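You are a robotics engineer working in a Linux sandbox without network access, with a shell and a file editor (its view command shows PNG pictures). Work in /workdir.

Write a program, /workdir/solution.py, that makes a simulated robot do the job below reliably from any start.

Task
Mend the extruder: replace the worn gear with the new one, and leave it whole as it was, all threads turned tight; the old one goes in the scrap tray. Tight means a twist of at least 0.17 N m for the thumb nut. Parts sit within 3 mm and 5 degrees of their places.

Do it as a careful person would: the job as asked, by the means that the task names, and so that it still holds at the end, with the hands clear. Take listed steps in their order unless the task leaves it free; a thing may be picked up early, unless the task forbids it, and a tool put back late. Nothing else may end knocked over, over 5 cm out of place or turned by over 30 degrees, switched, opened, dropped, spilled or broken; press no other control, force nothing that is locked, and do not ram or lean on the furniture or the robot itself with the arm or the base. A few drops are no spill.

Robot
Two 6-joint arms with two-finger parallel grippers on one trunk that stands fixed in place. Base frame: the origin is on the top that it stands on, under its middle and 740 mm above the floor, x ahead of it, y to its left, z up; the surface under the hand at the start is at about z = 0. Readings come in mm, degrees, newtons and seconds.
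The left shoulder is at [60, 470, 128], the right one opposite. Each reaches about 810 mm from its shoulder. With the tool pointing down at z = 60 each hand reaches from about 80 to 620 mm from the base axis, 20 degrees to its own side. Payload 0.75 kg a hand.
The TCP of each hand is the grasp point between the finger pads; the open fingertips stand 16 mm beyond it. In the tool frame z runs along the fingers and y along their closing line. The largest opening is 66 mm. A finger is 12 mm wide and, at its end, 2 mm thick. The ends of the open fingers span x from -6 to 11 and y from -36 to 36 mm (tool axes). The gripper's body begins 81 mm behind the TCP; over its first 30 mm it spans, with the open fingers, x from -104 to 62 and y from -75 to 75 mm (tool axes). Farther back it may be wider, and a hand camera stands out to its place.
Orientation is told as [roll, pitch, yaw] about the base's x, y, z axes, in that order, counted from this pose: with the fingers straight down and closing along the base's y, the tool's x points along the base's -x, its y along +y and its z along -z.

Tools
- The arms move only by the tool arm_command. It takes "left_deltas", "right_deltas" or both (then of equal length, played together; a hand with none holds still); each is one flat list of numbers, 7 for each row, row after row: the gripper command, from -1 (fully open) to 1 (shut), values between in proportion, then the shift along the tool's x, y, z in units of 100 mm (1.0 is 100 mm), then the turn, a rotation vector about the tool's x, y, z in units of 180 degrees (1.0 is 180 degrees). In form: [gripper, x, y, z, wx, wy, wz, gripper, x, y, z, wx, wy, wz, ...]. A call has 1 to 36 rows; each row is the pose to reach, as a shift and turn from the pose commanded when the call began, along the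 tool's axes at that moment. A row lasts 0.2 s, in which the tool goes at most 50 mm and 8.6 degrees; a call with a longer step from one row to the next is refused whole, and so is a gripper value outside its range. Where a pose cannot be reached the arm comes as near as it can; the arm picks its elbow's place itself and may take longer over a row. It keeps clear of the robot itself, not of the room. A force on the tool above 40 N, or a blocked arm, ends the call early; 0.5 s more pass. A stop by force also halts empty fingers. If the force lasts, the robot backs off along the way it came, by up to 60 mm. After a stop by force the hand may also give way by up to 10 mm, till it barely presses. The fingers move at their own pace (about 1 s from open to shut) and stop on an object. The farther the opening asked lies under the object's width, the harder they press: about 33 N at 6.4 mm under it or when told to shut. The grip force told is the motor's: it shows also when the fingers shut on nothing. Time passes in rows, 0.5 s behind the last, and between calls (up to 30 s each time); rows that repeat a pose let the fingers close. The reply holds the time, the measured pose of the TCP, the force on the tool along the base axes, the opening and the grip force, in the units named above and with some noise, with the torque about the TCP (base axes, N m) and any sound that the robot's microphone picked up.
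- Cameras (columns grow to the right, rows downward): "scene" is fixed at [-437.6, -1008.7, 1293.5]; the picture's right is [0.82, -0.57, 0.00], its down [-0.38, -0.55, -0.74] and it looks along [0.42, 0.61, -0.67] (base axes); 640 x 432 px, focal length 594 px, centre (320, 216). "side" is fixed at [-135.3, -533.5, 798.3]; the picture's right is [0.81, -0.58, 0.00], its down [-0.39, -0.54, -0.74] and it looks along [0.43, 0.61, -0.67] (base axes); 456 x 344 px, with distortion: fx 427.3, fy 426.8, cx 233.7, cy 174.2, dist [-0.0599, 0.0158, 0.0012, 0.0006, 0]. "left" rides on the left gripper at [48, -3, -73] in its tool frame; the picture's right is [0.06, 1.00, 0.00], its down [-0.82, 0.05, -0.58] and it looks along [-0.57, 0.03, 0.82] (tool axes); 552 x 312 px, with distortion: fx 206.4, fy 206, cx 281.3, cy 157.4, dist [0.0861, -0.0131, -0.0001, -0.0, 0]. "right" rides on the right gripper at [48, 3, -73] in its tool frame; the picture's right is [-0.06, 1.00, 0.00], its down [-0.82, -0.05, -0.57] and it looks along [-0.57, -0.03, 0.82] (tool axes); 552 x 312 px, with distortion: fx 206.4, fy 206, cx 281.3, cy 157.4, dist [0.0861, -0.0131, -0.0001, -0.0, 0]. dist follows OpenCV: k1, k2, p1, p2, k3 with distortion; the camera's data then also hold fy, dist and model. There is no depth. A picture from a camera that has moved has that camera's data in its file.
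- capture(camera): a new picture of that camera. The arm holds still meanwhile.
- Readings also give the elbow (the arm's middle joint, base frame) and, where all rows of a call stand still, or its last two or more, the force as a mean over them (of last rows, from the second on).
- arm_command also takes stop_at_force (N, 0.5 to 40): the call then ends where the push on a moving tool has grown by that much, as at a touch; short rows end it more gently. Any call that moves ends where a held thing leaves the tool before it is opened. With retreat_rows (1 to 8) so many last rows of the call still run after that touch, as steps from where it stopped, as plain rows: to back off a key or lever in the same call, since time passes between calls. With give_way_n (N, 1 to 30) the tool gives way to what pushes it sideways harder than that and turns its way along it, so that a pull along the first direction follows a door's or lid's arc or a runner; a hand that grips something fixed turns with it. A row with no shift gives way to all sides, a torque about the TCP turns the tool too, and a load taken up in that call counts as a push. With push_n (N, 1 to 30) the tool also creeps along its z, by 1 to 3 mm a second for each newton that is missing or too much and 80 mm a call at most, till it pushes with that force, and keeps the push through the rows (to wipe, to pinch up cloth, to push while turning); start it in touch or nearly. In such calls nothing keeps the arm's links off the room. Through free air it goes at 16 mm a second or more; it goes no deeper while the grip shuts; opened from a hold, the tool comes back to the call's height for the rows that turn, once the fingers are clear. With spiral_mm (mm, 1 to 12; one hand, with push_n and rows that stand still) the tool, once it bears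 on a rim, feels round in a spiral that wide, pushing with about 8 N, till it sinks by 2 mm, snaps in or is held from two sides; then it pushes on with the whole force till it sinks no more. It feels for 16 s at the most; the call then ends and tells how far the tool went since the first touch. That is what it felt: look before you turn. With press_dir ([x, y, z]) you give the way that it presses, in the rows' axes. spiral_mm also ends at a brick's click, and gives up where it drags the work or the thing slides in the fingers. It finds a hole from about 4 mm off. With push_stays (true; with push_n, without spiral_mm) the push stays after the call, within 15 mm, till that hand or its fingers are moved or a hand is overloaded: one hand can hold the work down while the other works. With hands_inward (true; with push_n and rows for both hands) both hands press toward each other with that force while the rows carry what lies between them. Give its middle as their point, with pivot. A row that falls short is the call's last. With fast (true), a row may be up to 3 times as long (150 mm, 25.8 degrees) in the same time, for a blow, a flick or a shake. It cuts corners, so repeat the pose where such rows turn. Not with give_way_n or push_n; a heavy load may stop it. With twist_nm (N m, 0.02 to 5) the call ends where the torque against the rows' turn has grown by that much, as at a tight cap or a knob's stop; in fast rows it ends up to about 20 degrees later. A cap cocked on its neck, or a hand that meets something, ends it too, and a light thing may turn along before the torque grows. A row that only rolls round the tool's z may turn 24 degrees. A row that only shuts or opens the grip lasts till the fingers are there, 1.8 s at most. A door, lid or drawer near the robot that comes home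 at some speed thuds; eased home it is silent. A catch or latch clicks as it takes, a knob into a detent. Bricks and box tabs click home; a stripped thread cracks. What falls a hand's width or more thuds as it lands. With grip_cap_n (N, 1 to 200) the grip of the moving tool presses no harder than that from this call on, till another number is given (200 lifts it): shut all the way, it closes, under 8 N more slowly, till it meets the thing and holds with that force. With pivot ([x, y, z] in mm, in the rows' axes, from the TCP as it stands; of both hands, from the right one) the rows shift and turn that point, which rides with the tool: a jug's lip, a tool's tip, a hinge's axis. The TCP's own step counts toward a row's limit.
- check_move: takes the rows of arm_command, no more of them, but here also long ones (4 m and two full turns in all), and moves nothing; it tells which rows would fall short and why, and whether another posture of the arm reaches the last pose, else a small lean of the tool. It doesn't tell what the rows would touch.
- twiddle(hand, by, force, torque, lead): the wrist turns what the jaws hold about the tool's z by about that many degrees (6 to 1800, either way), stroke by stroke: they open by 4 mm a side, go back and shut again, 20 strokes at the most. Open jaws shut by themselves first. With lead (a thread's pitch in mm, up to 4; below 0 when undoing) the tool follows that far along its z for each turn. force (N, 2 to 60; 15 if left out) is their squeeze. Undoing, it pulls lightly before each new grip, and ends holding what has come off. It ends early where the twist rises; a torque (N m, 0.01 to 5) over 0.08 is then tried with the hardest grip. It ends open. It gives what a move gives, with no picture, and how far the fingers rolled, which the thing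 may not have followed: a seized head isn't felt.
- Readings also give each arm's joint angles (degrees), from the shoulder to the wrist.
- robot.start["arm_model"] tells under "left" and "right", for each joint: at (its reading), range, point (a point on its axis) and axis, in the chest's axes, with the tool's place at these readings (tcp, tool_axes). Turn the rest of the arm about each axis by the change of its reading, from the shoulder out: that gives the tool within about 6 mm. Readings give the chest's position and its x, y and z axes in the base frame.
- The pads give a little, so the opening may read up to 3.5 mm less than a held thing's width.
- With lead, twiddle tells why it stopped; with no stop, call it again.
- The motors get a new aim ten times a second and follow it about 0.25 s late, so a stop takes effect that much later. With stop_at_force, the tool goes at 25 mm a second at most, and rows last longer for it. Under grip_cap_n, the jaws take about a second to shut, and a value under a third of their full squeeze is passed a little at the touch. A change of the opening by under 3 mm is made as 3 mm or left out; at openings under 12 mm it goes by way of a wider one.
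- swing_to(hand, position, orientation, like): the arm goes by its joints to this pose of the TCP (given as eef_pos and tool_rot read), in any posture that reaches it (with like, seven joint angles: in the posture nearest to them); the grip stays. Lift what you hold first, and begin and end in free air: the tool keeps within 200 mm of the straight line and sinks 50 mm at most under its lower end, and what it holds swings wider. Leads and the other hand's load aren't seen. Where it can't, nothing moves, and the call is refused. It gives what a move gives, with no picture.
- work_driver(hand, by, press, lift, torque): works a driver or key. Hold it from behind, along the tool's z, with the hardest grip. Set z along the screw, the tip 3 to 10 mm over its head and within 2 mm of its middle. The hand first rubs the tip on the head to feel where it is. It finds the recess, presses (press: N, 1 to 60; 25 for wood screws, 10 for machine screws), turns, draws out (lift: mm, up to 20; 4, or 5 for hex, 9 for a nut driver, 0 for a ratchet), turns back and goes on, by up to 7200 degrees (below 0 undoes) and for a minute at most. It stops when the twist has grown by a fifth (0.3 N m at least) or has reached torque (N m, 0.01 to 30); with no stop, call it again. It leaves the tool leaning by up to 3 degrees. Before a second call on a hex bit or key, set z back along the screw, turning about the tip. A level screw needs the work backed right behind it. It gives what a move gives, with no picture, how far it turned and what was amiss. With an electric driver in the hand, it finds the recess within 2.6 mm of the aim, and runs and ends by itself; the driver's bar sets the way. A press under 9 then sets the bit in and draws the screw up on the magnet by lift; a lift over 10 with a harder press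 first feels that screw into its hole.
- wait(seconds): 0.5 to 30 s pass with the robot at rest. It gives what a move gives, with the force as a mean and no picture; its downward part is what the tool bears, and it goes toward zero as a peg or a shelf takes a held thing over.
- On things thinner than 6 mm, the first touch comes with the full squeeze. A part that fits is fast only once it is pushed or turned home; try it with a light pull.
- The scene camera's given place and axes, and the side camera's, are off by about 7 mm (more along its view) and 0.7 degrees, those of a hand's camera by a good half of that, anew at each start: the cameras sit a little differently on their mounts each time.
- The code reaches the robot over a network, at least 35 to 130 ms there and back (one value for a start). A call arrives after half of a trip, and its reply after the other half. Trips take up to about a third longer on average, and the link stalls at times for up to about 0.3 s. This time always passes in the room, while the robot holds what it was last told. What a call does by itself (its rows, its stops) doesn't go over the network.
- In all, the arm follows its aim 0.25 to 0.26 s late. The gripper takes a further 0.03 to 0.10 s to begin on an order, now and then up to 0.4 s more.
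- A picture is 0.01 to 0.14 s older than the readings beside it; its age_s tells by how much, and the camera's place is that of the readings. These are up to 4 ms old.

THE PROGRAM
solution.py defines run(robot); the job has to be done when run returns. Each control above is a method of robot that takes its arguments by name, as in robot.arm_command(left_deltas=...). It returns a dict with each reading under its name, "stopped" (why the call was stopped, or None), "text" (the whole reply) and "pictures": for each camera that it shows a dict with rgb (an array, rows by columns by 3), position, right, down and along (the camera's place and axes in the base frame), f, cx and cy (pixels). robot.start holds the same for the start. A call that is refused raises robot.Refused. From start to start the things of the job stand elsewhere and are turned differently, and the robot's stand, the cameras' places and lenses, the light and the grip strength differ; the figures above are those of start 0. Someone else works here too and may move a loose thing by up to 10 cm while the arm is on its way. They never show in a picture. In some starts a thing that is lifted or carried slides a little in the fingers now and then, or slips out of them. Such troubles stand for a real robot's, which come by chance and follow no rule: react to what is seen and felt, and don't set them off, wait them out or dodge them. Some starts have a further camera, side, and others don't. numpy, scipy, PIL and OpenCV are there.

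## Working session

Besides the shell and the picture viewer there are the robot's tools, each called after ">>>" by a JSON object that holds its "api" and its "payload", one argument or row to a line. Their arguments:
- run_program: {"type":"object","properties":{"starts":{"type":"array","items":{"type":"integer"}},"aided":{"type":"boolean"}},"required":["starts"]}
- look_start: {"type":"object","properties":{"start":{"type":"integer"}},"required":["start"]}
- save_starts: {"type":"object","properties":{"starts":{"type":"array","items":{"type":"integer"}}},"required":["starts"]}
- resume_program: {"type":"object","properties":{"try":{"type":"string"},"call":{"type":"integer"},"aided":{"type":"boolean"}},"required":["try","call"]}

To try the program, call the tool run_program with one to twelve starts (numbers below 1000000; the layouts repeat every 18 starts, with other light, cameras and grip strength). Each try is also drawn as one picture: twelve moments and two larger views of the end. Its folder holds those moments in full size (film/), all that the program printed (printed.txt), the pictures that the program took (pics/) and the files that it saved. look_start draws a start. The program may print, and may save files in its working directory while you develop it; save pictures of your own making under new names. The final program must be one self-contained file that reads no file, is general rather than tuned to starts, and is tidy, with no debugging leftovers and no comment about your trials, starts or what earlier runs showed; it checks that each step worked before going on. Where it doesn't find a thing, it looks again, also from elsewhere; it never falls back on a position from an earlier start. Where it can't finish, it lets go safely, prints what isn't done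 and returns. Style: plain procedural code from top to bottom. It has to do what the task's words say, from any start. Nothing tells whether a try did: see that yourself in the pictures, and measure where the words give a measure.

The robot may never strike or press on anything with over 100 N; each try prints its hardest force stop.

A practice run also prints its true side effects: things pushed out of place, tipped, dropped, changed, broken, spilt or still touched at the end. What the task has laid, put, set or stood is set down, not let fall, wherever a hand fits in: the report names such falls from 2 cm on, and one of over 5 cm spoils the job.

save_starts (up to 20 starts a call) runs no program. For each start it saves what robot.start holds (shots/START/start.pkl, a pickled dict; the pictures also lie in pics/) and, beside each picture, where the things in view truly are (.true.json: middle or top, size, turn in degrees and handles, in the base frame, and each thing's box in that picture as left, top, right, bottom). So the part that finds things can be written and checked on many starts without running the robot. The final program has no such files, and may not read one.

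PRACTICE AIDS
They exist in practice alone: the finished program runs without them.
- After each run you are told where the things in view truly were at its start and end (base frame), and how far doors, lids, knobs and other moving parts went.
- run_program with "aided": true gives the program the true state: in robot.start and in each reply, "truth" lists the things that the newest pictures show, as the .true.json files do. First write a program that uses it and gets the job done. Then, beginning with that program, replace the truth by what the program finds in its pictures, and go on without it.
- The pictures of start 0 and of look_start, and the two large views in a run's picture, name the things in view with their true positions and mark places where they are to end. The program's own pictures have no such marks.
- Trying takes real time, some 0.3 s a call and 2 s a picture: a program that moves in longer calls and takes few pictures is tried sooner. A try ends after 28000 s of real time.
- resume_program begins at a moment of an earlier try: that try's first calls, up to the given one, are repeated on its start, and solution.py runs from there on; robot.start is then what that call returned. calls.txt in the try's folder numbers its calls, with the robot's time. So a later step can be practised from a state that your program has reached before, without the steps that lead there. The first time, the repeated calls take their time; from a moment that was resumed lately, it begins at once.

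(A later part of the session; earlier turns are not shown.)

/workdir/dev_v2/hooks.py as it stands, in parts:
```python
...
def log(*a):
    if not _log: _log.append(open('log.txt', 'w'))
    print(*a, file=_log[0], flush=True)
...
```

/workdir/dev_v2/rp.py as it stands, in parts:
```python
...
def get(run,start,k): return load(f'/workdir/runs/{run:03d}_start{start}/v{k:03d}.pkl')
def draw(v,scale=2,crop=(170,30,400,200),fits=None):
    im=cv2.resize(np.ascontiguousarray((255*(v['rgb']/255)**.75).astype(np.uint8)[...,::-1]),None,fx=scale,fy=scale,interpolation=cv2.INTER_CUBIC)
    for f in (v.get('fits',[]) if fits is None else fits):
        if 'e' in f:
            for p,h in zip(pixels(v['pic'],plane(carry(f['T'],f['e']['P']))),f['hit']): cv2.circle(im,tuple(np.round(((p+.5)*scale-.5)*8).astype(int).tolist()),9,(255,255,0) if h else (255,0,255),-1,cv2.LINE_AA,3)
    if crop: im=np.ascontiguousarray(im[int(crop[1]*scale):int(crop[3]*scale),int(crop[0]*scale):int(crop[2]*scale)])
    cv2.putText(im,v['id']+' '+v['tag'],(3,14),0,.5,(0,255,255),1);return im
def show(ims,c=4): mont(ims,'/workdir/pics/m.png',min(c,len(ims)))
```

>>> {"api": "run_program", "payload": {
  "starts": [14,11,15,17,6,8,9,10,12,13,16,7]
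}}

```text
start 14: the program ran to its end; ended at 1420 s after 1042 calls; force stops 0; side effects: none; picture: runs/021_start14/film.png
truly, at the start (base frame, mm): extruder middle [304.0, -51.0, 50.0], turned -78.0 degrees; new gear middle [339.0, 281.0, 15.0], turned -79.0 degrees; idler lever middle [300.0, -86.0, 73.0], turned -78.0 degrees; extruder cover middle [302.0, -40.0, 83.0], turned -78.0 degrees; thumb nut middle [290.0, 14.0, 93.0], turned -78.0 degrees; thumb nut middle [329.0, -88.0, 92.0], turned -78.0 degrees; feed knob middle [299.0, -26.0, 99.0], turned -78.0 degrees; worn gear middle [306.0, -57.0, 68.0], turned -78.0 degrees; extruder tray top [429.0, -296.0, 4.0], turned -57.0 degrees; extruder leaflet middle [553.0, 65.0, 133.0], turned -91.0 degrees; extruder spares tray middle [339.0, 281.0, 8.0], turned -79.0 degrees; scrap tray middle [429.0, -296.0, 8.0], turned -57.0 degrees
truly, at the end (base frame, mm): extruder middle [303.0, -51.0, 50.0], turned -78.0 degrees; new gear middle [304.0, -57.0, 68.0], turned -113.0 degrees; idler lever middle [298.0, -86.0, 73.0], turned -78.0 degrees; extruder cover middle [301.0, -40.0, 83.0], turned -78.0 degrees; thumb nut middle [289.0, 13.0, 92.0], turned -18.0 degrees; thumb nut middle [327.0, -89.0, 92.0], turned -49.0 degrees; feed knob middle [165.0, -76.0, 9.0], turned -1.0 degrees; worn gear middle [427.0, -296.0, 15.0], turned -180.0 degrees; extruder tray top [429.0, -296.0, 4.0], turned -57.0 degrees; extruder spares tray middle [339.0, 281.0, 8.0], turned -79.0 degrees; scrap tray middle [429.0, -296.0, 8.0], turned -57.0 degrees; extruder leaflet middle [553.0, 65.0, 133.0], turned -91.0 degrees
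Not done: the nut B is not to be seen in its place

start 11: the program ran to its end; ended at 1201 s after 824 calls; force stops 1, the hardest at 40 N; side effects: none; picture: runs/021_start11/film.png
truly, at the start (base frame, mm): extruder middle [241.0, 30.0, 50.0], turned -70.0 degrees; new gear middle [266.0, 314.0, 15.0], turned -71.0 degrees; idler lever middle [242.0, -5.0, 73.0], turned -70.0 degrees; extruder cover middle [238.0, 41.0, 83.0], turned -70.0 degrees; thumb nut middle [219.0, 92.0, 93.0], turned -70.0 degrees; thumb nut middle [271.0, -4.0, 92.0], turned -70.0 degrees; feed knob middle [233.0, 54.0, 99.0], turned -70.0 degrees; worn gear middle [244.0, 24.0, 68.0], turned -70.0 degrees; extruder tray top [289.0, -240.0, 4.0], turned -67.0 degrees; scrap tray middle [289.0, -240.0, 8.0], turned -67.0 degrees; extruder leaflet middle [605.0, 28.0, 133.0], turned -87.0 degrees; extruder spares tray middle [266.0, 314.0, 8.0], turned -71.0 degrees
truly, at the end (base frame, mm): extruder middle [242.0, 31.0, 50.0], turned -69.0 degrees; new gear middle [245.0, 25.0, 68.0], turned -106.0 degrees; idler lever middle [243.0, -5.0, 73.0], turned -69.0 degrees; extruder cover middle [238.0, 41.0, 83.0], turned -70.0 degrees; thumb nut middle [219.0, 93.0, 92.0], turned -9.0 degrees; thumb nut middle [272.0, -2.0, 92.0], turned 95.0 degrees; feed knob middle [234.0, 55.0, 100.0], turned -72.0 degrees; worn gear middle [287.0, -241.0, 15.0], turned 178.0 degrees; extruder tray top [289.0, -240.0, 4.0], turned -67.0 degrees; extruder spares tray middle [266.0, 314.0, 8.0], turned -71.0 degrees; scrap tray middle [289.0, -240.0, 8.0], turned -67.0 degrees

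start 15: the program ran to its end; ended at 1119 s after 793 calls; force stops 0; side effects: none; picture: runs/021_start15/film.png
truly, at the start (base frame, mm): extruder middle [312.0, 22.0, 50.0], turned -85.0 degrees; new gear middle [348.0, 363.0, 15.0], turned -128.0 degrees; idler lever middle [303.0, -12.0, 73.0], turned -85.0 degrees; extruder cover middle [311.0, 33.0, 83.0], turned -85.0 degrees; thumb nut middle [306.0, 88.0, 93.0], turned -85.0 degrees; thumb nut middle [332.0, -19.0, 92.0], turned -85.0 degrees; feed knob middle [310.0, 47.0, 99.0], turned -85.0 degrees; worn gear middle [313.0, 15.0, 68.0], turned -85.0 degrees; extruder tray top [445.0, -274.0, 4.0], turned -103.0 degrees; scrap tray middle [445.0, -274.0, 8.0], turned -103.0 degrees; extruder leaflet middle [588.0, 148.0, 133.0], turned -91.0 degrees; extruder spares tray middle [348.0, 363.0, 8.0], turned -128.0 degrees
truly, at the end (base frame, mm): extruder middle [310.0, 18.0, 50.0], turned -89.0 degrees; new gear middle [311.0, 10.0, 68.0], turned 163.0 degrees; idler lever middle [299.0, -15.0, 73.0], turned -89.0 degrees; extruder cover middle [311.0, 28.0, 83.0], turned -89.0 degrees; thumb nut middle [309.0, 84.0, 92.0], turned -51.0 degrees; thumb nut middle [327.0, -24.0, 92.0], turned -52.0 degrees; feed knob middle [310.0, 43.0, 99.0], turned -104.0 degrees; worn gear middle [439.0, -275.0, 15.0], turned -180.0 degrees; extruder tray top [445.0, -274.0, 4.0], turned -103.0 degrees; extruder spares tray middle [348.0, 363.0, 8.0], turned -128.0 degrees; scrap tray middle [445.0, -274.0, 8.0], turned -103.0 degrees; extruder leaflet middle [588.0, 148.0, 133.0], turned -91.0 degrees

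start 17: the program ran to its end; ended at 1178 s after 782 calls; force stops 0; side effects: none; picture: runs/021_start17/film.png
truly, at the start (base frame, mm): extruder middle [302.0, 88.0, 50.0], turned -155.0 degrees; new gear middle [386.0, 397.0, 15.0], turned -121.0 degrees; idler lever middle [267.0, 85.0, 73.0], turned -155.0 degrees; extruder cover middle [312.0, 93.0, 83.0], turned -155.0 degrees; thumb nut middle [362.0, 116.0, 93.0], turned -155.0 degrees; thumb nut middle [271.0, 56.0, 92.0], turned -155.0 degrees; feed knob middle [325.0, 99.0, 99.0], turned -155.0 degrees; worn gear middle [296.0, 85.0, 68.0], turned -155.0 degrees; extruder tray top [280.0, -179.0, 4.0], turned -116.0 degrees; scrap tray middle [280.0, -179.0, 8.0], turned -116.0 degrees; extruder leaflet middle [552.0, 44.0, 133.0], turned -95.0 degrees; extruder spares tray middle [386.0, 397.0, 8.0], turned -121.0 degrees
truly, at the end (base frame, mm): extruder middle [301.0, 93.0, 50.0], turned -153.0 degrees; new gear middle [296.0, 90.0, 68.0], turned -81.0 degrees; idler lever middle [266.0, 89.0, 73.0], turned -153.0 degrees; extruder cover middle [311.0, 96.0, 83.0], turned -153.0 degrees; thumb nut middle [360.0, 123.0, 92.0], turned 163.0 degrees; thumb nut middle [214.0, 153.0, 12.0], turned -68.0 degrees; feed knob middle [261.0, 231.0, 9.0], turned -150.0 degrees; worn gear middle [279.0, -179.0, 15.0], turned 0.0 degrees; extruder tray top [280.0, -179.0, 4.0], turned -116.0 degrees; extruder spares tray middle [386.0, 397.0, 8.0], turned -121.0 degrees; scrap tray middle [280.0, -179.0, 8.0], turned -116.0 degrees; extruder leaflet middle [552.0, 44.0, 133.0], turned -95.0 degrees
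Not done: the nut B is not where it was

start 6: the program ran to its end; ended at 1082 s after 732 calls; force stops 0; side effects: none; picture: runs/021_start6/film.png
truly, at the start (base frame, mm): extruder middle [305.0, 138.0, 50.0], turned -51.0 degrees; new gear middle [293.0, 402.0, 15.0], turned -88.0 degrees; idler lever middle [316.0, 104.0, 73.0], turned -51.0 degrees; extruder cover middle [298.0, 146.0, 83.0], turned -51.0 degrees; thumb nut middle [264.0, 189.0, 93.0], turned -51.0 degrees; thumb nut middle [344.0, 115.0, 92.0], turned -51.0 degrees; feed knob middle [289.0, 157.0, 99.0], turned -51.0 degrees; worn gear middle [309.0, 132.0, 68.0], turned -51.0 degrees; extruder tray top [303.0, -190.0, 4.0], turned -115.0 degrees; extruder leaflet middle [565.0, 147.0, 133.0], turned -94.0 degrees; scrap tray middle [303.0, -190.0, 8.0], turned -115.0 degrees; extruder spares tray middle [293.0, 402.0, 8.0], turned -88.0 degrees
truly, at the end (base frame, mm): extruder middle [304.0, 144.0, 50.0], turned -50.0 degrees; new gear middle [308.0, 139.0, 68.0], turned -123.0 degrees; idler lever middle [316.0, 111.0, 73.0], turned -49.0 degrees; extruder cover middle [296.0, 152.0, 83.0], turned -50.0 degrees; thumb nut middle [261.0, 194.0, 92.0], turned 158.0 degrees; thumb nut middle [343.0, 122.0, 92.0], turned 63.0 degrees; feed knob middle [288.0, 163.0, 99.0], turned -50.0 degrees; worn gear middle [302.0, -188.0, 15.0], turned -164.0 degrees; extruder tray top [303.0, -190.0, 4.0], turned -115.0 degrees; extruder spares tray middle [293.0, 402.0, 8.0], turned -88.0 degrees; scrap tray middle [303.0, -190.0, 8.0], turned -115.0 degrees; extruder leaflet middle [565.0, 147.0, 133.0], turned -94.0 degrees

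start 8: the program ran to its end; ended at 1131 s after 778 calls; force stops 0; side effects: none; picture: runs/021_start8/film.png
truly, at the start (base frame, mm): extruder middle [350.0, 105.0, 50.0], turned -124.0 degrees; new gear middle [361.0, 426.0, 15.0], turned -63.0 degrees; idler lever middle [321.0, 84.0, 73.0], turned -124.0 degrees; extruder cover middle [356.0, 115.0, 83.0], turned -124.0 degrees; thumb nut middle [386.0, 160.0, 93.0], turned -124.0 degrees; thumb nut middle [340.0, 62.0, 92.0], turned -124.0 degrees; feed knob middle [364.0, 126.0, 99.0], turned -124.0 degrees; worn gear middle [346.0, 100.0, 68.0], turned -124.0 degrees; extruder tray top [319.0, -136.0, 4.0], turned -118.0 degrees; scrap tray middle [319.0, -136.0, 8.0], turned -118.0 degrees; extruder leaflet middle [599.0, 121.0, 133.0], turned -93.0 degrees; extruder spares tray middle [361.0, 426.0, 8.0], turned -63.0 degrees
truly, at the end (base frame, mm): extruder middle [345.0, 110.0, 50.0], turned -123.0 degrees; new gear middle [341.0, 105.0, 68.0], turned 177.0 degrees; idler lever middle [317.0, 89.0, 73.0], turned -123.0 degrees; extruder cover middle [352.0, 119.0, 83.0], turned -123.0 degrees; thumb nut middle [381.0, 165.0, 92.0], turned -116.0 degrees; thumb nut middle [336.0, 66.0, 92.0], turned -59.0 degrees; feed knob middle [359.0, 131.0, 99.0], turned -47.0 degrees; worn gear middle [319.0, -132.0, 15.0], turned -151.0 degrees; extruder tray top [319.0, -136.0, 4.0], turned -118.0 degrees; extruder spares tray middle [361.0, 426.0, 8.0], turned -63.0 degrees; scrap tray middle [319.0, -136.0, 8.0], turned -118.0 degrees; extruder leaflet middle [599.0, 121.0, 133.0], turned -93.0 degrees

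start 9: the program ran to its end; ended at 1175 s after 816 calls; force stops 0; side effects: none; picture: runs/021_start9/film.png
truly, at the start (base frame, mm): extruder middle [248.0, 138.0, 50.0], turned -85.0 degrees; new gear middle [317.0, 374.0, 15.0], turned -80.0 degrees; idler lever middle [239.0, 104.0, 73.0], turned -85.0 degrees; extruder cover middle [248.0, 149.0, 83.0], turned -85.0 degrees; thumb nut middle [243.0, 204.0, 93.0], turned -85.0 degrees; thumb nut middle [268.0, 98.0, 92.0], turned -85.0 degrees; feed knob middle [246.0, 163.0, 99.0], turned -85.0 degrees; worn gear middle [249.0, 132.0, 68.0], turned -85.0 degrees; extruder tray top [262.0, -211.0, 4.0], turned -106.0 degrees; scrap tray middle [262.0, -211.0, 8.0], turned -106.0 degrees; extruder spares tray middle [317.0, 374.0, 8.0], turned -80.0 degrees; extruder leaflet middle [588.0, 142.0, 133.0], turned -98.0 degrees
truly, at the end (base frame, mm): extruder middle [246.0, 140.0, 50.0], turned -84.0 degrees; new gear middle [247.0, 133.0, 68.0], turned -145.0 degrees; idler lever middle [238.0, 106.0, 73.0], turned -84.0 degrees; extruder cover middle [246.0, 151.0, 83.0], turned -84.0 degrees; thumb nut middle [239.0, 206.0, 92.0], turned 1.0 degrees; thumb nut middle [266.0, 100.0, 92.0], turned 8.0 degrees; feed knob middle [244.0, 165.0, 99.0], turned -99.0 degrees; worn gear middle [260.0, -209.0, 15.0], turned -151.0 degrees; extruder tray top [262.0, -211.0, 4.0], turned -106.0 degrees; extruder spares tray middle [317.0, 374.0, 8.0], turned -80.0 degrees; scrap tray middle [262.0, -211.0, 8.0], turned -106.0 degrees; extruder leaflet middle [588.0, 142.0, 133.0], turned -98.0 degrees

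start 10: the program ran to its end; ended at 1122 s after 758 calls; force stops 0; side effects: none; picture: runs/021_start10/film.png
truly, at the start (base frame, mm): extruder middle [221.0, 178.0, 50.0], turned -105.0 degrees; new gear middle [277.0, 433.0, 15.0], turned -69.0 degrees; idler lever middle [201.0, 149.0, 73.0], turned -105.0 degrees; extruder cover middle [223.0, 189.0, 83.0], turned -105.0 degrees; thumb nut middle [237.0, 242.0, 93.0], turned -105.0 degrees; thumb nut middle [225.0, 133.0, 92.0], turned -105.0 degrees; feed knob middle [227.0, 202.0, 99.0], turned -105.0 degrees; worn gear middle [219.0, 171.0, 68.0], turned -105.0 degrees; extruder tray top [406.0, -155.0, 4.0], turned -91.0 degrees; extruder spares tray middle [277.0, 433.0, 8.0], turned -69.0 degrees; spool stand leaflet middle [525.0, -815.0, 173.0], turned -90.0 degrees; scrap tray middle [406.0, -155.0, 8.0], turned -91.0 degrees; extruder leaflet middle [513.0, 223.0, 133.0], turned -86.0 degrees
truly, at the end (base frame, mm): extruder middle [217.0, 179.0, 50.0], turned -105.0 degrees; new gear middle [216.0, 173.0, 68.0], turned -165.0 degrees; idler lever middle [197.0, 150.0, 73.0], turned -105.0 degrees; extruder cover middle [221.0, 191.0, 83.0], turned -105.0 degrees; thumb nut middle [235.0, 243.0, 92.0], turned -162.0 degrees; thumb nut middle [222.0, 135.0, 92.0], turned -68.0 degrees; feed knob middle [224.0, 203.0, 99.0], turned -134.0 degrees; worn gear middle [404.0, -153.0, 15.0], turned -89.0 degrees; extruder tray top [406.0, -155.0, 4.0], turned -91.0 degrees; extruder spares tray middle [277.0, 433.0, 8.0], turned -69.0 degrees; extruder leaflet middle [513.0, 223.0, 133.0], turned -86.0 degrees; scrap tray middle [406.0, -155.0, 8.0], turned -91.0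 degrees

start 12: the program ran to its end; ended at 1105 s after 791 calls; force stops 0; side effects: none; picture: runs/021_start12/film.png
truly, at the start (base frame, mm): extruder middle [332.0, 81.0, 50.0], turned -141.0 degrees; new gear middle [428.0, 339.0, 15.0], turned -90.0 degrees; idler lever middle [299.0, 70.0, 73.0], turned -141.0 degrees; extruder cover middle [341.0, 88.0, 83.0], turned -141.0 degrees; thumb nut middle [384.0, 122.0, 93.0], turned -141.0 degrees; thumb nut middle [309.0, 42.0, 92.0], turned -141.0 degrees; feed knob middle [352.0, 97.0, 99.0], turned -141.0 degrees; worn gear middle [327.0, 77.0, 68.0], turned -141.0 degrees; extruder tray top [283.0, -268.0, 4.0], turned -57.0 degrees; extruder leaflet middle [566.0, -17.0, 133.0], turned -95.0 degrees; scrap tray middle [283.0, -268.0, 8.0], turned -57.0 degrees; extruder spares tray middle [428.0, 339.0, 8.0], turned -90.0 degrees
truly, at the end (base frame, mm): extruder middle [327.0, 84.0, 50.0], turned -145.0 degrees; new gear middle [322.0, 80.0, 68.0], turned 144.0 degrees; idler lever middle [293.0, 74.0, 73.0], turned -144.0 degrees; extruder cover middle [337.0, 91.0, 83.0], turned -145.0 degrees; thumb nut middle [381.0, 123.0, 92.0], turned -171.0 degrees; thumb nut middle [302.0, 47.0, 92.0], turned -72.0 degrees; feed knob middle [348.0, 99.0, 99.0], turned -159.0 degrees; worn gear middle [282.0, -270.0, 15.0], turned -135.0 degrees; extruder tray top [283.0, -268.0, 4.0], turned -57.0 degrees; scrap tray middle [283.0, -268.0, 8.0], turned -57.0 degrees; extruder spares tray middle [428.0, 339.0, 8.0], turned -90.0 degrees

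start 13: the program ran to its end; ended at 1151 s after 805 calls; force stops 0; side effects: none; picture: runs/021_start13/film.png
truly, at the start (base frame, mm): extruder middle [322.0, 142.0, 50.0], turned -122.0 degrees; new gear middle [309.0, 405.0, 15.0], turned -112.0 degrees; idler lever middle [294.0, 120.0, 73.0], turned -122.0 degrees; extruder cover middle [328.0, 151.0, 83.0], turned -122.0 degrees; thumb nut middle [358.0, 198.0, 93.0], turned -122.0 degrees; thumb nut middle [313.0, 98.0, 92.0], turned -122.0 degrees; feed knob middle [336.0, 163.0, 99.0], turned -122.0 degrees; worn gear middle [319.0, 136.0, 68.0], turned -122.0 degrees; extruder tray top [221.0, -150.0, 4.0], turned -91.0 degrees; extruder spares tray middle [309.0, 405.0, 8.0], turned -112.0 degrees; scrap tray middle [221.0, -150.0, 8.0], turned -91.0 degrees; extruder leaflet middle [545.0, 170.0, 133.0], turned -87.0 degrees
truly, at the end (base frame, mm): extruder middle [320.0, 144.0, 50.0], turned -121.0 degrees; new gear middle [317.0, 138.0, 68.0], turned 143.0 degrees; idler lever middle [293.0, 122.0, 73.0], turned -121.0 degrees; extruder cover middle [327.0, 154.0, 83.0], turned -121.0 degrees; thumb nut middle [354.0, 201.0, 92.0], turned -152.0 degrees; thumb nut middle [312.0, 100.0, 92.0], turned -31.0 degrees; feed knob middle [333.0, 165.0, 99.0], turned -106.0 degrees; worn gear middle [219.0, -150.0, 15.0], turned -163.0 degrees; extruder tray top [221.0, -150.0, 4.0], turned -91.0 degrees; extruder spares tray middle [309.0, 405.0, 8.0], turned -112.0 degrees; scrap tray middle [221.0, -150.0, 8.0], turned -91.0 degrees; extruder leaflet middle [545.0, 170.0, 133.0], turned -87.0 degrees

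start 16: the program ran to its end; ended at 1166 s after 797 calls; force stops 0; side effects: none; picture: runs/021_start16/film.png
truly, at the start (base frame, mm): extruder middle [209.0, 209.0, 50.0], turned -85.0 degrees; new gear middle [409.0, 466.0, 15.0], turned -92.0 degrees; idler lever middle [199.0, 175.0, 73.0], turned -85.0 degrees; extruder cover middle [208.0, 220.0, 83.0], turned -85.0 degrees; thumb nut middle [203.0, 275.0, 93.0], turned -85.0 degrees; thumb nut middle [228.0, 168.0, 92.0], turned -85.0 degrees; feed knob middle [207.0, 234.0, 99.0], turned -85.0 degrees; worn gear middle [209.0, 202.0, 68.0], turned -85.0 degrees; extruder tray top [258.0, -94.0, 4.0], turned -68.0 degrees; spool stand leaflet middle [525.0, -815.0, 173.0], turned -90.0 degrees; extruder spares tray middle [409.0, 466.0, 8.0], turned -92.0 degrees; extruder leaflet middle [515.0, 63.0, 133.0], turned -92.0 degrees; scrap tray middle [258.0, -94.0, 8.0], turned -68.0 degrees
truly, at the end (base frame, mm): extruder middle [209.0, 210.0, 50.0], turned -85.0 degrees; new gear middle [209.0, 203.0, 68.0], turned 179.0 degrees; idler lever middle [200.0, 175.0, 73.0], turned -85.0 degrees; extruder cover middle [208.0, 222.0, 83.0], turned -85.0 degrees; thumb nut middle [204.0, 275.0, 92.0], turned -47.0 degrees; thumb nut middle [228.0, 169.0, 92.0], turned 55.0 degrees; feed knob middle [207.0, 235.0, 99.0], turned -86.0 degrees; worn gear middle [258.0, -94.0, 15.0], turned -165.0 degrees; extruder tray top [258.0, -94.0, 4.0], turned -68.0 degrees; extruder spares tray middle [409.0, 466.0, 8.0], turned -92.0 degrees; scrap tray middle [258.0, -94.0, 8.0], turned -68.0 degrees; extruder leaflet middle [515.0, 63.0, 133.0], turned -92.0 degrees

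start 7: the program ran to its end; ended at 1065 s after 714 calls; force stops 0; side effects: none; picture: runs/021_start7/film.png
truly, at the start (base frame, mm): extruder middle [269.0, 99.0, 50.0], turned -94.0 degrees; new gear middle [369.0, 438.0, 15.0], turned -120.0 degrees; idler lever middle [255.0, 67.0, 73.0], turned -94.0 degrees; extruder cover middle [270.0, 110.0, 83.0], turned -94.0 degrees; thumb nut middle [274.0, 165.0, 93.0], turned -94.0 degrees; thumb nut middle [282.0, 56.0, 92.0], turned -94.0 degrees; feed knob middle [271.0, 124.0, 99.0], turned -94.0 degrees; worn gear middle [269.0, 92.0, 68.0], turned -94.0 degrees; extruder tray top [162.0, -165.0, 4.0], turned -71.0 degrees; extruder leaflet middle [463.0, 48.0, 133.0], turned -86.0 degrees; scrap tray middle [162.0, -165.0, 8.0], turned -71.0 degrees; extruder spares tray middle [369.0, 438.0, 8.0], turned -120.0 degrees
truly, at the end (base frame, mm): extruder middle [266.0, 102.0, 50.0], turned -95.0 degrees; new gear middle [265.0, 95.0, 68.0], turned 180.0 degrees; idler lever middle [251.0, 69.0, 73.0], turned -95.0 degrees; extruder cover middle [268.0, 112.0, 83.0], turned -96.0 degrees; thumb nut middle [272.0, 167.0, 92.0], turned -56.0 degrees; thumb nut middle [278.0, 58.0, 92.0], turned 7.0 degrees; feed knob middle [268.0, 127.0, 99.0], turned -96.0 degrees; worn gear middle [161.0, -165.0, 15.0], turned -165.0 degrees; extruder tray top [162.0, -165.0, 4.0], turned -71.0 degrees; extruder spares tray middle [369.0, 438.0, 8.0], turned -120.0 degrees; scrap tray middle [162.0, -165.0, 8.0], turned -71.0 degrees; extruder leaflet middle [463.0, 48.0, 133.0], turned -86.0 degrees
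```

```bash
cd /workdir && cat > dev/summ.sh <<'E'
#!/bin/bash
for d in /workdir/runs/$1_start*; do echo "${d##*/}: $(grep -E '!!|felt|stalled' $d/log.txt | sed -e 's/^ *//; s/felt //; s/0\./\./g; s/, / /g; s/the //g' | tr '\n' ';' | cut -c1-${2:-600})"; done
E
chmod +x dev/summ.sh; dev/summ.sh 021 900
```

```text
021_start10: [.14 .04 .12 .21 .24];[.23 .13 .15 .17 .21];[.22 .19 .16 .13 .26];[.21 .27];[.21 .26 .32];!! knob is not where it was;
021_start11: [.2 .29];[.13 .16 .18 .17 .26];[.14 .14 .11 .15 .23];[.22 .19 .18 .1 .15];[.22 .19 .19 .12 .06];!! knob doesn't go down to its seat;!! knob doesn't go down to its seat;
021_start12: [.13 .13 .22 .27];[.07 .21 .22 .25 .29];
021_start13: stalled [ .4  1.3 2.3];[.14 .22 .17 .13 .24];[.26 .19 .15 .06 .21];[.26 .2 .23 .11 .17];[.26 .27];[.19 .25 .27];!! knob doesn't go down to its seat;
021_start14: stalled [ .4  .  19.1];[.07 .08 .09 .17 .27];[.21 .23 .23 .33];!! nut B is not to be seen in its place;[.08 .13 .25 .3];!! nut B is not to be seen in its place;[.15 .08 .22 .23 .34];!! nut B is not to be seen in its place;[.09 .15 .22 .28];!! nut B is not to be seen in its place;[.14 .08 .2 .29];!! nut B is not to be seen in its place;[.1 .2 .22 .25 .34];!! nut B is not to be seen in its place;[.19 .08 .18 .22 .32];!! nut B is not to be seen in its place;[.19 .01 .18 .24 .28];!! nut B is not to be seen in its place;
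021_start15: [.2 .15 .03 .17 .18];[.2 .19 .14 .06 .24];[.28];[.28];!! knob doesn't go down to its seat;
021_start16: !! cover doesn't go down to its seat;[.13 .14 .18 .22 .2];[.2 .16 .12 .14 .14];[.18 .19 .13 .1 .16];[.22 .18 .16 .14 .11];[.24 .2 .2 .17 .14];[.32];[.23 .26 .29];
021_start17: [.2 .21 .23 .24 .17];[.28];!! nut B slipped out of fingers;!! nut B is not where it was;!! nut B is nowhere to be seen;!! nut B is not where it was;!! nut B is not where it was;!! nut B is not where it was;!! nut B is not where it was;!! nut B is not where it was;
021_start6: [.17 .33];[.24 .24 .29];
021_start7: [.25 .36];[.3];
021_start8: !! new gear is not where it was;[.12 .16 .2 .23 .29];[.16 .21 .27];
021_start9: !! cover slipped out of fingers;[.21 .23 .29];[.18 .22 .14 .14 .13];[.24 .24 .15 .12 .11];[.28];
```

```bash
cd /workdir && grep -n -m2 -B12 '!! the nut B is not to be' runs/021_start14/log.txt | cut -c1-150 | head -n 16; echo; grep -n -m1 -B22 -A22 'nut B slipped' runs/021_start17/log.txt | cut -c1-170; echo;  awk '/== put_on_nutB/,0' runs/021_start11/log.txt | grep -v -E 'extruder ok|knob ok' | cut -c1-200 | sed -n '18,75p'
```

```text
918-1043.3 r [42.3 16.6 89.3] F [6.4 7.2 2.6] Mz 0.33 q6 -133 w 22.4   
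919-1045.7 r [42.2 16.7 89.3] F [-0.4 -1.6  0.5] Mz 0.43 q6 -129 w 22.4   
920-   felt [0.21, 0.23, 0.23, 0.33]
921-1048.2 r [42.3 16.7 89.4] F [-1.3 -4.3 -3.9] Mz -0.03 q6 -127 w 36.4   
922-1050.0 r [ 42.1  16.2 120.3] F [-0.2 -0.4 -6.3] Mz -0.01 q6 -127 w 36.4   
923-1051.0 r [ 42.1  16.  127.9] F [ 0.8  1.1 -6.4] Mz -0.02 q6 -127 w 36.4   
924-1052.2 r [ 42.   15.8 129.6] F [ 4.   5.9 -3.1] Mz 0.02 q6 -127 w 66.1   
925-  v143 extruder ok good 0.91 n 215 sur 0.8 d [-0.3 -0.1 -0.2  0.  -0.   0.1]
926-  v143 nut B NO good 0.75 n 9 sur 0.2 d [ 0.1 -0.1 -0.   0.  -0.   0. ]
927-   play [0. 0. 0.] [0. 0. 0.]
928-  v143 nut B NO good 0.75 n 9 sur 0.5 d [ 0.1 -0.1 -6.   0.  -0.   0. ]
929-   play [0. 0. 0.] [0. 0. 0.]
930:!! the nut B is not to be seen in its place
--
969-1091.3 r [42.6 16.6 89.8] F [5.2 5.1 2.1] Mz 0.32 q6 -132 w 22.0   
970-1093.7 r [42.8 16.8 89.6] F [3.5 4.2 2.3] Mz 0.36 q6 -129 w 22.0   

809-  v123 nut A ok good 0.91 n 20 sur 0.6 d [ 0.2  0.2 -0.7 -0.   0.  -0. ]
810-   play [ 0.2  0.2 -0.7] [-0.  0. -0.]
811-== put_on_nutA 880.9
812-886.5 l [  81.2 -117.1  129.7] F [  3.8 -10.3   0.3] Mz 0.02 q6 9 w 36.0   
813-888.0 l [  81.5 -116.8   79.9] F [ 0.3 -0.5  4.2] Mz -0.01 q6 9 w 36.0   
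814-  v124 nut B ok good 1.00 n 41 sur 1.1 d [ 0.5 -0.5  0.  -0.5 -0.2 -0. ]
815-889.9 l [  81.5 -116.5   35.1] F [ 1.8 -1.4  4.9] Mz 0.05 q6 9 w 36.0   
816-  v125 nut B ok good 0.98 n 46 sur 0.5 d [-0.1 -0.1  0.3 -0.4  0.2  0. ]
817-891.2 l [  81.1 -122.4   27.1] F [-0.9 -0.5  4.9] Mz -0.04 q6 7 w 36.0   
818-892.4 l [  79.5 -122.4   26.6] F [0.  1.3 2.3] Mz -0.06 q6 6 w 36.0   
819-  v126 nut B ok good 1.00 n 48 sur 1.0 d [ 0.   0.2  0.1 -0.1  0.3 -0.1]
820-894.3 l [  79.1 -122.1    5.2] F [-0.8 -0.4  4.4] Mz 0.01 q6 6 w 36.0   
821-  v127 nut B ok good 1.00 n 55 sur 1.3 d [-0.2  0.1 -0.  -0.9  0.5 -0.1]
822-895.6 l [  78.4 -124.3    1.5] F [ 0.8 -0.5  4.3] Mz 0.03 q6 7 w 36.0   
823-896.8 l [  79.2 -123.6    1.5] F [ 1.1 -1.5  2.3] Mz 0.05 q6 7 w 36.0   
824-897.9 l [  80.  -123.7    1.5] F [ 0.  -0.6  2.8] Mz -0.07 q6 6 w 22.1   
825-899.7 l [  79.3 -129.    15.6] F [-0.6 -1.5 -8. ] Mz -0.04 q6 6 w 22.1   
826-900.9 l [  79.4 -128.5   23.4] F [ 0.5 -1.3 -8.1] Mz -0.05 q6 6 w 22.1   
827-  v128 nut B ok good 1.00 n 38 sur 0.8 d [ 0.3  0.4  0.9 -0.1  0.1  0. ]
828-   hold [ 0.5 -0.1 -0.9] [-0.1 -0.2 -0. ]
829-902.3 l [  79.5 -129.3   34.7] F [ 1.3 -1.2 -7.7] Mz -0.03 q6 6 w 22.1   
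830-904.7 l [ 69.5 -80.8  65.4] F [ 1.4  0.5 -0.8] Mz 0.03 q6 5 w 0.0  stopped in row 7 (left hand): the held thing left the tool; the commanded pose is now the measured 
831:!! the nut B slipped out of the fingers
832-== again_904 904.7
833-905.7 l [ 69.8 -80.8  65.5] F [-0.2  0.5 -0.2] Mz 0.05 q6 5 w 11.9   
834-906.8 l [ 69.5 -80.8  65.5] F [-0.4  0.5 -0.4] Mz 0.02 q6 5 w 37.1   
835-907.8 r [235.3 356.8 250.1] F [-2.4 -0.8 -2.4] Mz 0.0 q6 36 w 54.7   
836-910.2 l [ 68.7 -82.1 119.9] F [ 1.1 -1.4 -5.6] Mz 0.0 q6 5 w 37.1   
837-911.2 l [ 68.8 -81.9 127.5] F [ 1.8 -3.1 -6. ] Mz 0.03 q6 5 w 37.1   
838-914.1 l [100.1 -97.9 167.3] F [ 0.4 -1.4 -5.7] Mz 0.0 q6 71 w 37.1   
839-  v129 extruder ok good 0.87 n 83 sur 0.8 d [ 0.4  0.7  0.5  0.1  0.  -0.1]
840-  v129 nut B NO good 0.00 n 0 sur 0.0 d [-0. -0. -6.  0.  0.  0.]
841-   play [0.  0.  5.2] [0. 0. 0.]
842-  v129 nut B ok good 0.71 n 17 sur 0.2 d [-1.8 -0.7  0.1  0.   0.  -0. ]
843-  v129 nut B ok good 0.71 n 17 sur 0.2 d [-1.8 -0.7  0.1  0.   0.  -0. ]
844-917.5 l [ 51.  -92.6 135.4] F [-1.2 -0.4  3.8] Mz -0.02 q6 3 w 37.1   
845-919.0 l [ 50.3 -90.8  81.3] F [-0.3 -1.   3.6] Mz -0.05 q6 3 w 37.1   
846-  v130 nut B NO good 0.18 n 7 sur 1.1 d [ 0.6 -0.5  0.4 -0.2 -0.1  0. ]
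847-!! the nut B is not where it was
848-== again_919 919.0
849-921.2 l [ 50.3 -94.7 115.3] F [ 0.  -1.4 -7.2] Mz -0.05 q6 3 w 37.1   
850-922.4 l [ 50.2 -94.1 128.5] F [ 0.7 -2.1 -6. ] Mz 0.0 q6 3 w 37.1   
851-925.1 l [  79.3 -109.8  168.2] F [ 1.8 -1.6 -5.9] Mz 0.0 q6 68 w 37.1   
852-  v131 nut B NO good 0.50 n 12 sur 0.3 d [-2.3 -0.2 -0.  -0.1 -0.  -0. ]
853-928.8 l [ 70.7 -65.6 174.8] F [-4.7  8.8 -3.4] Mz -0.05 q6 145 w 37.1   

1108.3 l [-24.5   1.  112.2] F [ 1.1 -1.6  4.2] Mz 0.03 q6 88 w 26.7   
1109.6 l [-24.7   1.2 111.9] F [0.6 0.4 3.7] Mz 0.0 q6 88 w 26.7   
1110.8 l [-25.6   2.1 108.6] F [ 3.8 -7.   3.2] Mz -0.04 q6 87 w 26.7   
1112.1 l [-25.7   0.7 108.5] F [ 0.2  0.  -2.2] Mz -0.07 q6 88 w 26.7   
   hold [-0.1 -0.  -0. ] [-0.  -0.5 -0. ]
1113.8 l [-23.7   0.8 108.3] F [ 0.8 -2.2  4.4] Mz 0.02 q6 88 w 26.7   
1115.1 l [-24.5   0.7 106.5] F [0.7 0.4 2.7] Mz -0.02 q6 88 w 26.7   
1116.3 l [-24.8  -0.1 105.4] F [ 2.  -4.7  5.3] Mz -0.02 q6 88 w 26.7   
1117.5 l [-24.8   0.7 104.8] F [-1.1  2.2  0.3] Mz 0.0 q6 88 w 26.7   
   hold [-0.1 -0.  -0.1] [-0.  -0.5 -0. ]
1119.3 l [-25.3   0.6 102.7] F [ 3.1 -8.5  3.7] Mz -0.03 q6 88 w 26.7   
   at [-0.3 -0.1 10.2]
1120.5 l [-24.4   0.8 102.4] F [-1.2  2.   1.8] Mz 0.03 q6 88 w 26.7   
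   at [0.7 0.1 9.8]
1121.8 l [-24.3   0.8 102.4] F [ 2.3 -3.8  7.7] Mz -0.01 q6 88 w 26.7   
   at [0.7 0.1 9.9]
1123.0 l [-24.3   0.8 102.4] F [ 1.2 -2.7  4.6] Mz 0.0 q6 88 w 26.7   
   at [0.7 0.1 9.9]
1124.3 l [-24.3   0.8 102.4] F [ 2.1 -4.2  8.3] Mz -0.01 q6 88 w 26.7   
   at [0.7 0.1 9.9]
1125.5 l [-24.3   0.9 102.4] F [ 1.  -1.9  6.5] Mz -0.03 q6 88 w 26.7   
   at [0.7 0.2 9.8]
1127.8 l [-23.    0.7 102.2] F [ 0.   2.  22.6] Mz -0.09 q6 88 w 26.7 {'push_n': 20}  
1130.0 l [-21.9   0.5  99.1] F [-0.4  4.2 31.1] Mz -0.11 q6 88 w 27.0 {'push_n': 28}  
   seat [ 3.2 -0.2  6.5]
1131.9 l [-21.9   0.4  99.1] F [-2.7  8.8 12.6] Mz 0.0 q6 88 w 27.0   
1133.7 l [-24.4   0.1  99. ] F [-3.2  8.3  1.9] Mz 0.0 q6 88 w 27.0   
1135.6 l [-26.4   0.4 101.9] F [-4.3  9.  -3.6] Mz -0.02 q6 88 w 27.0   
1137.1 l [-25.7   0.1 108.4] F [-3.1  8.9 -3.5] Mz 0.0 q6 88 w 27.0   
!! the knob doesn't go down to its seat
== again_1137 1137.1
1138.4 l [-28.5  -0.7 101.7] F [-1.7  6.9 -0.2] Mz 0.01 q6 88 w 27.0   
   hold [ 0.  -0.  -3.1] [ 0.  2. -0.]
1140.1 l [-25.6   0.9 102.2] F [-1.5  2.4 -4.9] Mz 0.03 q6 89 w 27.0   
1141.3 l [-25.4   1.1 102.7] F [ 3.5 -5.6 -3.8] Mz -0.03 q6 89 w 27.0   
1142.6 l [-25.3   0.6 104.9] F [ 2.9 -7.2 -3.2] Mz 0.0 q6 90 w 27.0   
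1143.8 l [-25.3   0.6 105.2] F [  4.5 -10.8  -1.3] Mz -0.02 q6 90 w 27.0   
1145.1 l [-24.5   0.7 105.5] F [  4.3 -12.9   0.9] Mz 0.03 q6 90 w 27.0   
   hold [-0.  -0.  -3.1] [ 0.   1.8 -0. ]
1146.7 l [-24.9   0.3 100.6] F [  4.7 -12.8   2.3] Mz 0.03 q6 90 w 27.0   
1148.0 l [-25.    0.3 100.6] F [  4.1 -10.2  -0.6] Mz -0.01 q6 90 w 27.0   
1149.2 l [-25.4   0.4 100.8] F [ 3.9 -8.3 -2.1] Mz 0.02 q6 90 w 27.0   
1150.5 l [-25.4   0.4 100.9] F [ 2.3 -5.3 -1. ] Mz 0.04 q6 90 w 27.0   
1151.7 l [-24.3   1.  101.1] F [  5.4 -14.6  -0.2] Mz -0.01 q6 89 w 27.0   
1153.0 l [-25.    1.  100.4] F [  5.7 -14.4  -0.2] Mz 0.04 q6 89 w 27.0   
1154.2 l [-25.2   1.1 100.5] F [  5.3 -13.9  -0.1] Mz -0.02 q6 89 w 27.0   
1155.5 l [-25.4   1.1 100.7] F [ 1.8 -4.9 -3.1] Mz 0.06 q6 89 w 27.0   
   hold [ 0.1 -0.  -3.2] [ 0.  2. -0.]
1157.3 l [-26.7   1.7  99.3] F [ 1.6 -2.6 -0.1] Mz 0.0 q6 89 w 27.0   
   at [-1.7  0.9  9.8]
1158.5 l [-24.9   1.6  98.9] F [ 4.  -9.4  8.1] Mz -0.03 q6 89 w 27.0   
   at [0.2 0.8 9.4]
1160.8 l [-24.8   1.1  98.5] F [-1.   5.5 22.8] Mz -0.02 q6 89 w 27.0 {'push_n': 20}  
1163.0 l [-24.7   1.3  95. ] F [-2.1  8.4 30.5] Mz -0.07 q6 89 w 27.0 {'push_n': 28}  
   seat [0.3 0.5 5.5]
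1164.9 l [-25.    1.3  94.8] F [-5.3 13.  12. ] Mz -0.02 q6 89 w 26.7   
1166.7 l [-25.9   1.4  92.1] F [-3.   7.6 -4.5] Mz -0.02 q6 89 w 26.7   
1168.8 l [-27.3   1.1 102.2] F [-2.6  5.4 -5.8] Mz -0.04 q6 90 w 26.7   
```

```bash
cd /workdir && for s in 11 13 15; do echo "-- $s"; awk '/== put_on_nutB/,0' runs/021_start$s/log.txt | grep -E -A1 'push_n|stopped|heard|seat|play' | grep -v -E '^--|extruder ok|knob ok' | cut -c1-190 ; done | head -n 70; for s in 6 7 8 9 10 12 16; do awk '/== put_on_nutB/,0' runs/021_start$s/log.txt | grep -E 'push_n|seat|play' | cut -c1-120; done
```

```text
-- 11
1127.8 l [-23.    0.7 102.2] F [ 0.   2.  22.6] Mz -0.09 q6 88 w 26.7 {'push_n': 20}  
1130.0 l [-21.9   0.5  99.1] F [-0.4  4.2 31.1] Mz -0.11 q6 88 w 27.0 {'push_n': 28}  
   seat [ 3.2 -0.2  6.5]
1131.9 l [-21.9   0.4  99.1] F [-2.7  8.8 12.6] Mz 0.0 q6 88 w 27.0   
!! the knob doesn't go down to its seat
== again_1137 1137.1
1160.8 l [-24.8   1.1  98.5] F [-1.   5.5 22.8] Mz -0.02 q6 89 w 27.0 {'push_n': 20}  
1163.0 l [-24.7   1.3  95. ] F [-2.1  8.4 30.5] Mz -0.07 q6 89 w 27.0 {'push_n': 28}  
   seat [0.3 0.5 5.5]
1164.9 l [-25.    1.3  94.8] F [-5.3 13.  12. ] Mz -0.02 q6 89 w 26.7   
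!! the knob doesn't go down to its seat
== again_1170 1170.0
1189.9 l [-25.    1.4  95. ] F [-0.7  3.8 23.5] Mz 0.0 q6 89 w 26.7 {'push_n': 20}  
1191.9 l [-25.6   0.8  85.8] F [ 0.7 -1.5  3. ] Mz -0.02 q6 89 w 26.7 {'push_n': 28} stopped in row 7 (left hand): the force on the tool passed its limit at 40 N (the readings are from after
   seat [-0.5  0.2 -0.3]
1193.0 l [-25.3   0.6  86. ] F [ 0.3 -0.6  0.7] Mz 0.0 q6 89 w 38.9   ['stops so far: 1, the hardest at 40 N']
   play [-0.5  0.2  0.5] [ 1.3  0.3 -0. ]
== put_on_knob 1197.5
-- 13
1117.6 l [-23.9   0.6 101.7] F [-1.6  1.2 24.3] Mz -0.01 q6 18 w 25.9 {'push_n': 20}  
1119.8 l [-23.4   2.2 100.7] F [-1.7  1.7 32.7] Mz 0.05 q6 18 w 26.1 {'push_n': 28}  
   seat [1.6 2.3 8.4]
1121.3 l [-23.3   2.2 100.8] F [-5.8  6.5 16. ] Mz 0.01 q6 19 w 26.1   
!! the knob doesn't go down to its seat
== again_1126 1126.0
1141.1 l [-25.4   0.7  90.5] F [-3.4  3.3 26.1] Mz -0.01 q6 18 w 26.1 {'push_n': 20}  ['heard: snap']
   seat [-0.4  0.3 -0.7]
1142.9 l [-25.    0.5  90.6] F [-1.7  3.2 -1.2] Mz -0.02 q6 18 w 39.1   
   play [-0.6  0.1 -0.4] [ 1.8  0.7 -0. ]
== put_on_knob 1147.8
-- 15
1079.7 l [-25.    0.1 100.1] F [-1.8  4.7 23.8] Mz -0.03 q6 63 w 26.2 {'push_n': 20}  
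1081.8 l [-24.9   0.8  98.4] F [-4.5  6.8 31.4] Mz -0.02 q6 63 w 26.2 {'push_n': 28}  
   seat [0.1 0.7 7.1]
1083.4 l [-25.1   0.7  98.3] F [-9.4 18.6 14.8] Mz 0.02 q6 63 w 26.2   
!! the knob doesn't go down to its seat
== again_1088 1088.3
1109.4 l [-25.4   0.5  89.1] F [-3.1  5.  22.3] Mz 0.01 q6 63 w 26.2 {'push_n': 20}  ['heard: snap']
   seat [-0.3 -0.1 -0.4]
1110.4 l [-20.1   0.7  86.2] F [-0.9  0.2 12.9] Mz 0.03 q6 63 w 38.9   
   play [-0.9 -0.1 -0.1] [0.8 0.7 0. ]
== put_on_knob 1114.9
1070.4 l [-24.6  -0.   91.5] F [-2.7  5.  20.8] Mz 0.02 q6 -86 w 26.8 {'push_n': 20}  ['heard: snap']
   seat [0.3 0.  0.2]
   play [ 0.3 -0.  -0.4] [-0.1 -0.2  0. ]
1055.8 l [-24.9   0.3  91.1] F [-4.2  8.4 22.2] Mz -0.03 q6 59 w 26.9 {'push_n': 20}  ['heard: snap']
   seat [-0.   0.3 -0.6]
   play [-0.1 -0.1 -0. ] [ 0.8  0.8 -0. ]
1121.0 l [-24.8  -0.2  91.7] F [ 0.4  0.2 23. ] Mz 0.04 q6 13 w 26.2 {'push_n': 20}  ['heard: snap']
   seat [ 0.2  0.3 -0.2]
   play [-0.2  0.3 -0.2] [ 1.   0.5 -0. ]
1165.8 l [-24.9   0.2  94.1] F [-3.3  0.4 22.9] Mz 0.05 q6 67 w 25.9 {'push_n': 20}  ['heard: snap']
   seat [ 0.1  0.3 -0.2]
   play [-0.2  0.2 -0.6] [0.2 0.1 0. ]
1113.5 l [-24.5   0.8  90.8] F [-3.8  5.1 19.7] Mz 0.03 q6 45 w 27.0 {'push_n': 20}  ['heard: snap']
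   seat [ 0.6  0.2 -1. ]
   play [ 0.1  0.3 -0.4] [0.8 0.1 0. ]
1095.0 l [-25.1  -1.3  91.4] F [-2.9  1.5 24.1] Mz 0.02 q6 -1 w 25.9 {'push_n': 20}  ['heard: snap']
   seat [-0.1 -0.2 -0.3]
   play [-0.1 -0.2 -0.5] [ 0.1  0.1 -0. ]
1158.0 l [-24.7  -0.7  90.1] F [-4.6  5.1 20.1] Mz 0.07 q6 67 w 26.7 {'push_n': 20}  ['heard: snap']
   seat [ 0.3 -0.  -1.4]
   play [ 0.2 -0.3 -0.4] [ 0.2  0.2 -0. ]
```

```bash
cd /workdir/dev && python3 - <<'E'
from rp import *
ims=[]
for r,s,k in ((21,14,143),(21,17,129),(21,17,130),(21,17,131)):
    v=get(r,s,k); ims.append(draw(v,3,(200,40,360,170),v['old']))
show(ims,2)
E
```

```text
(no output)
```

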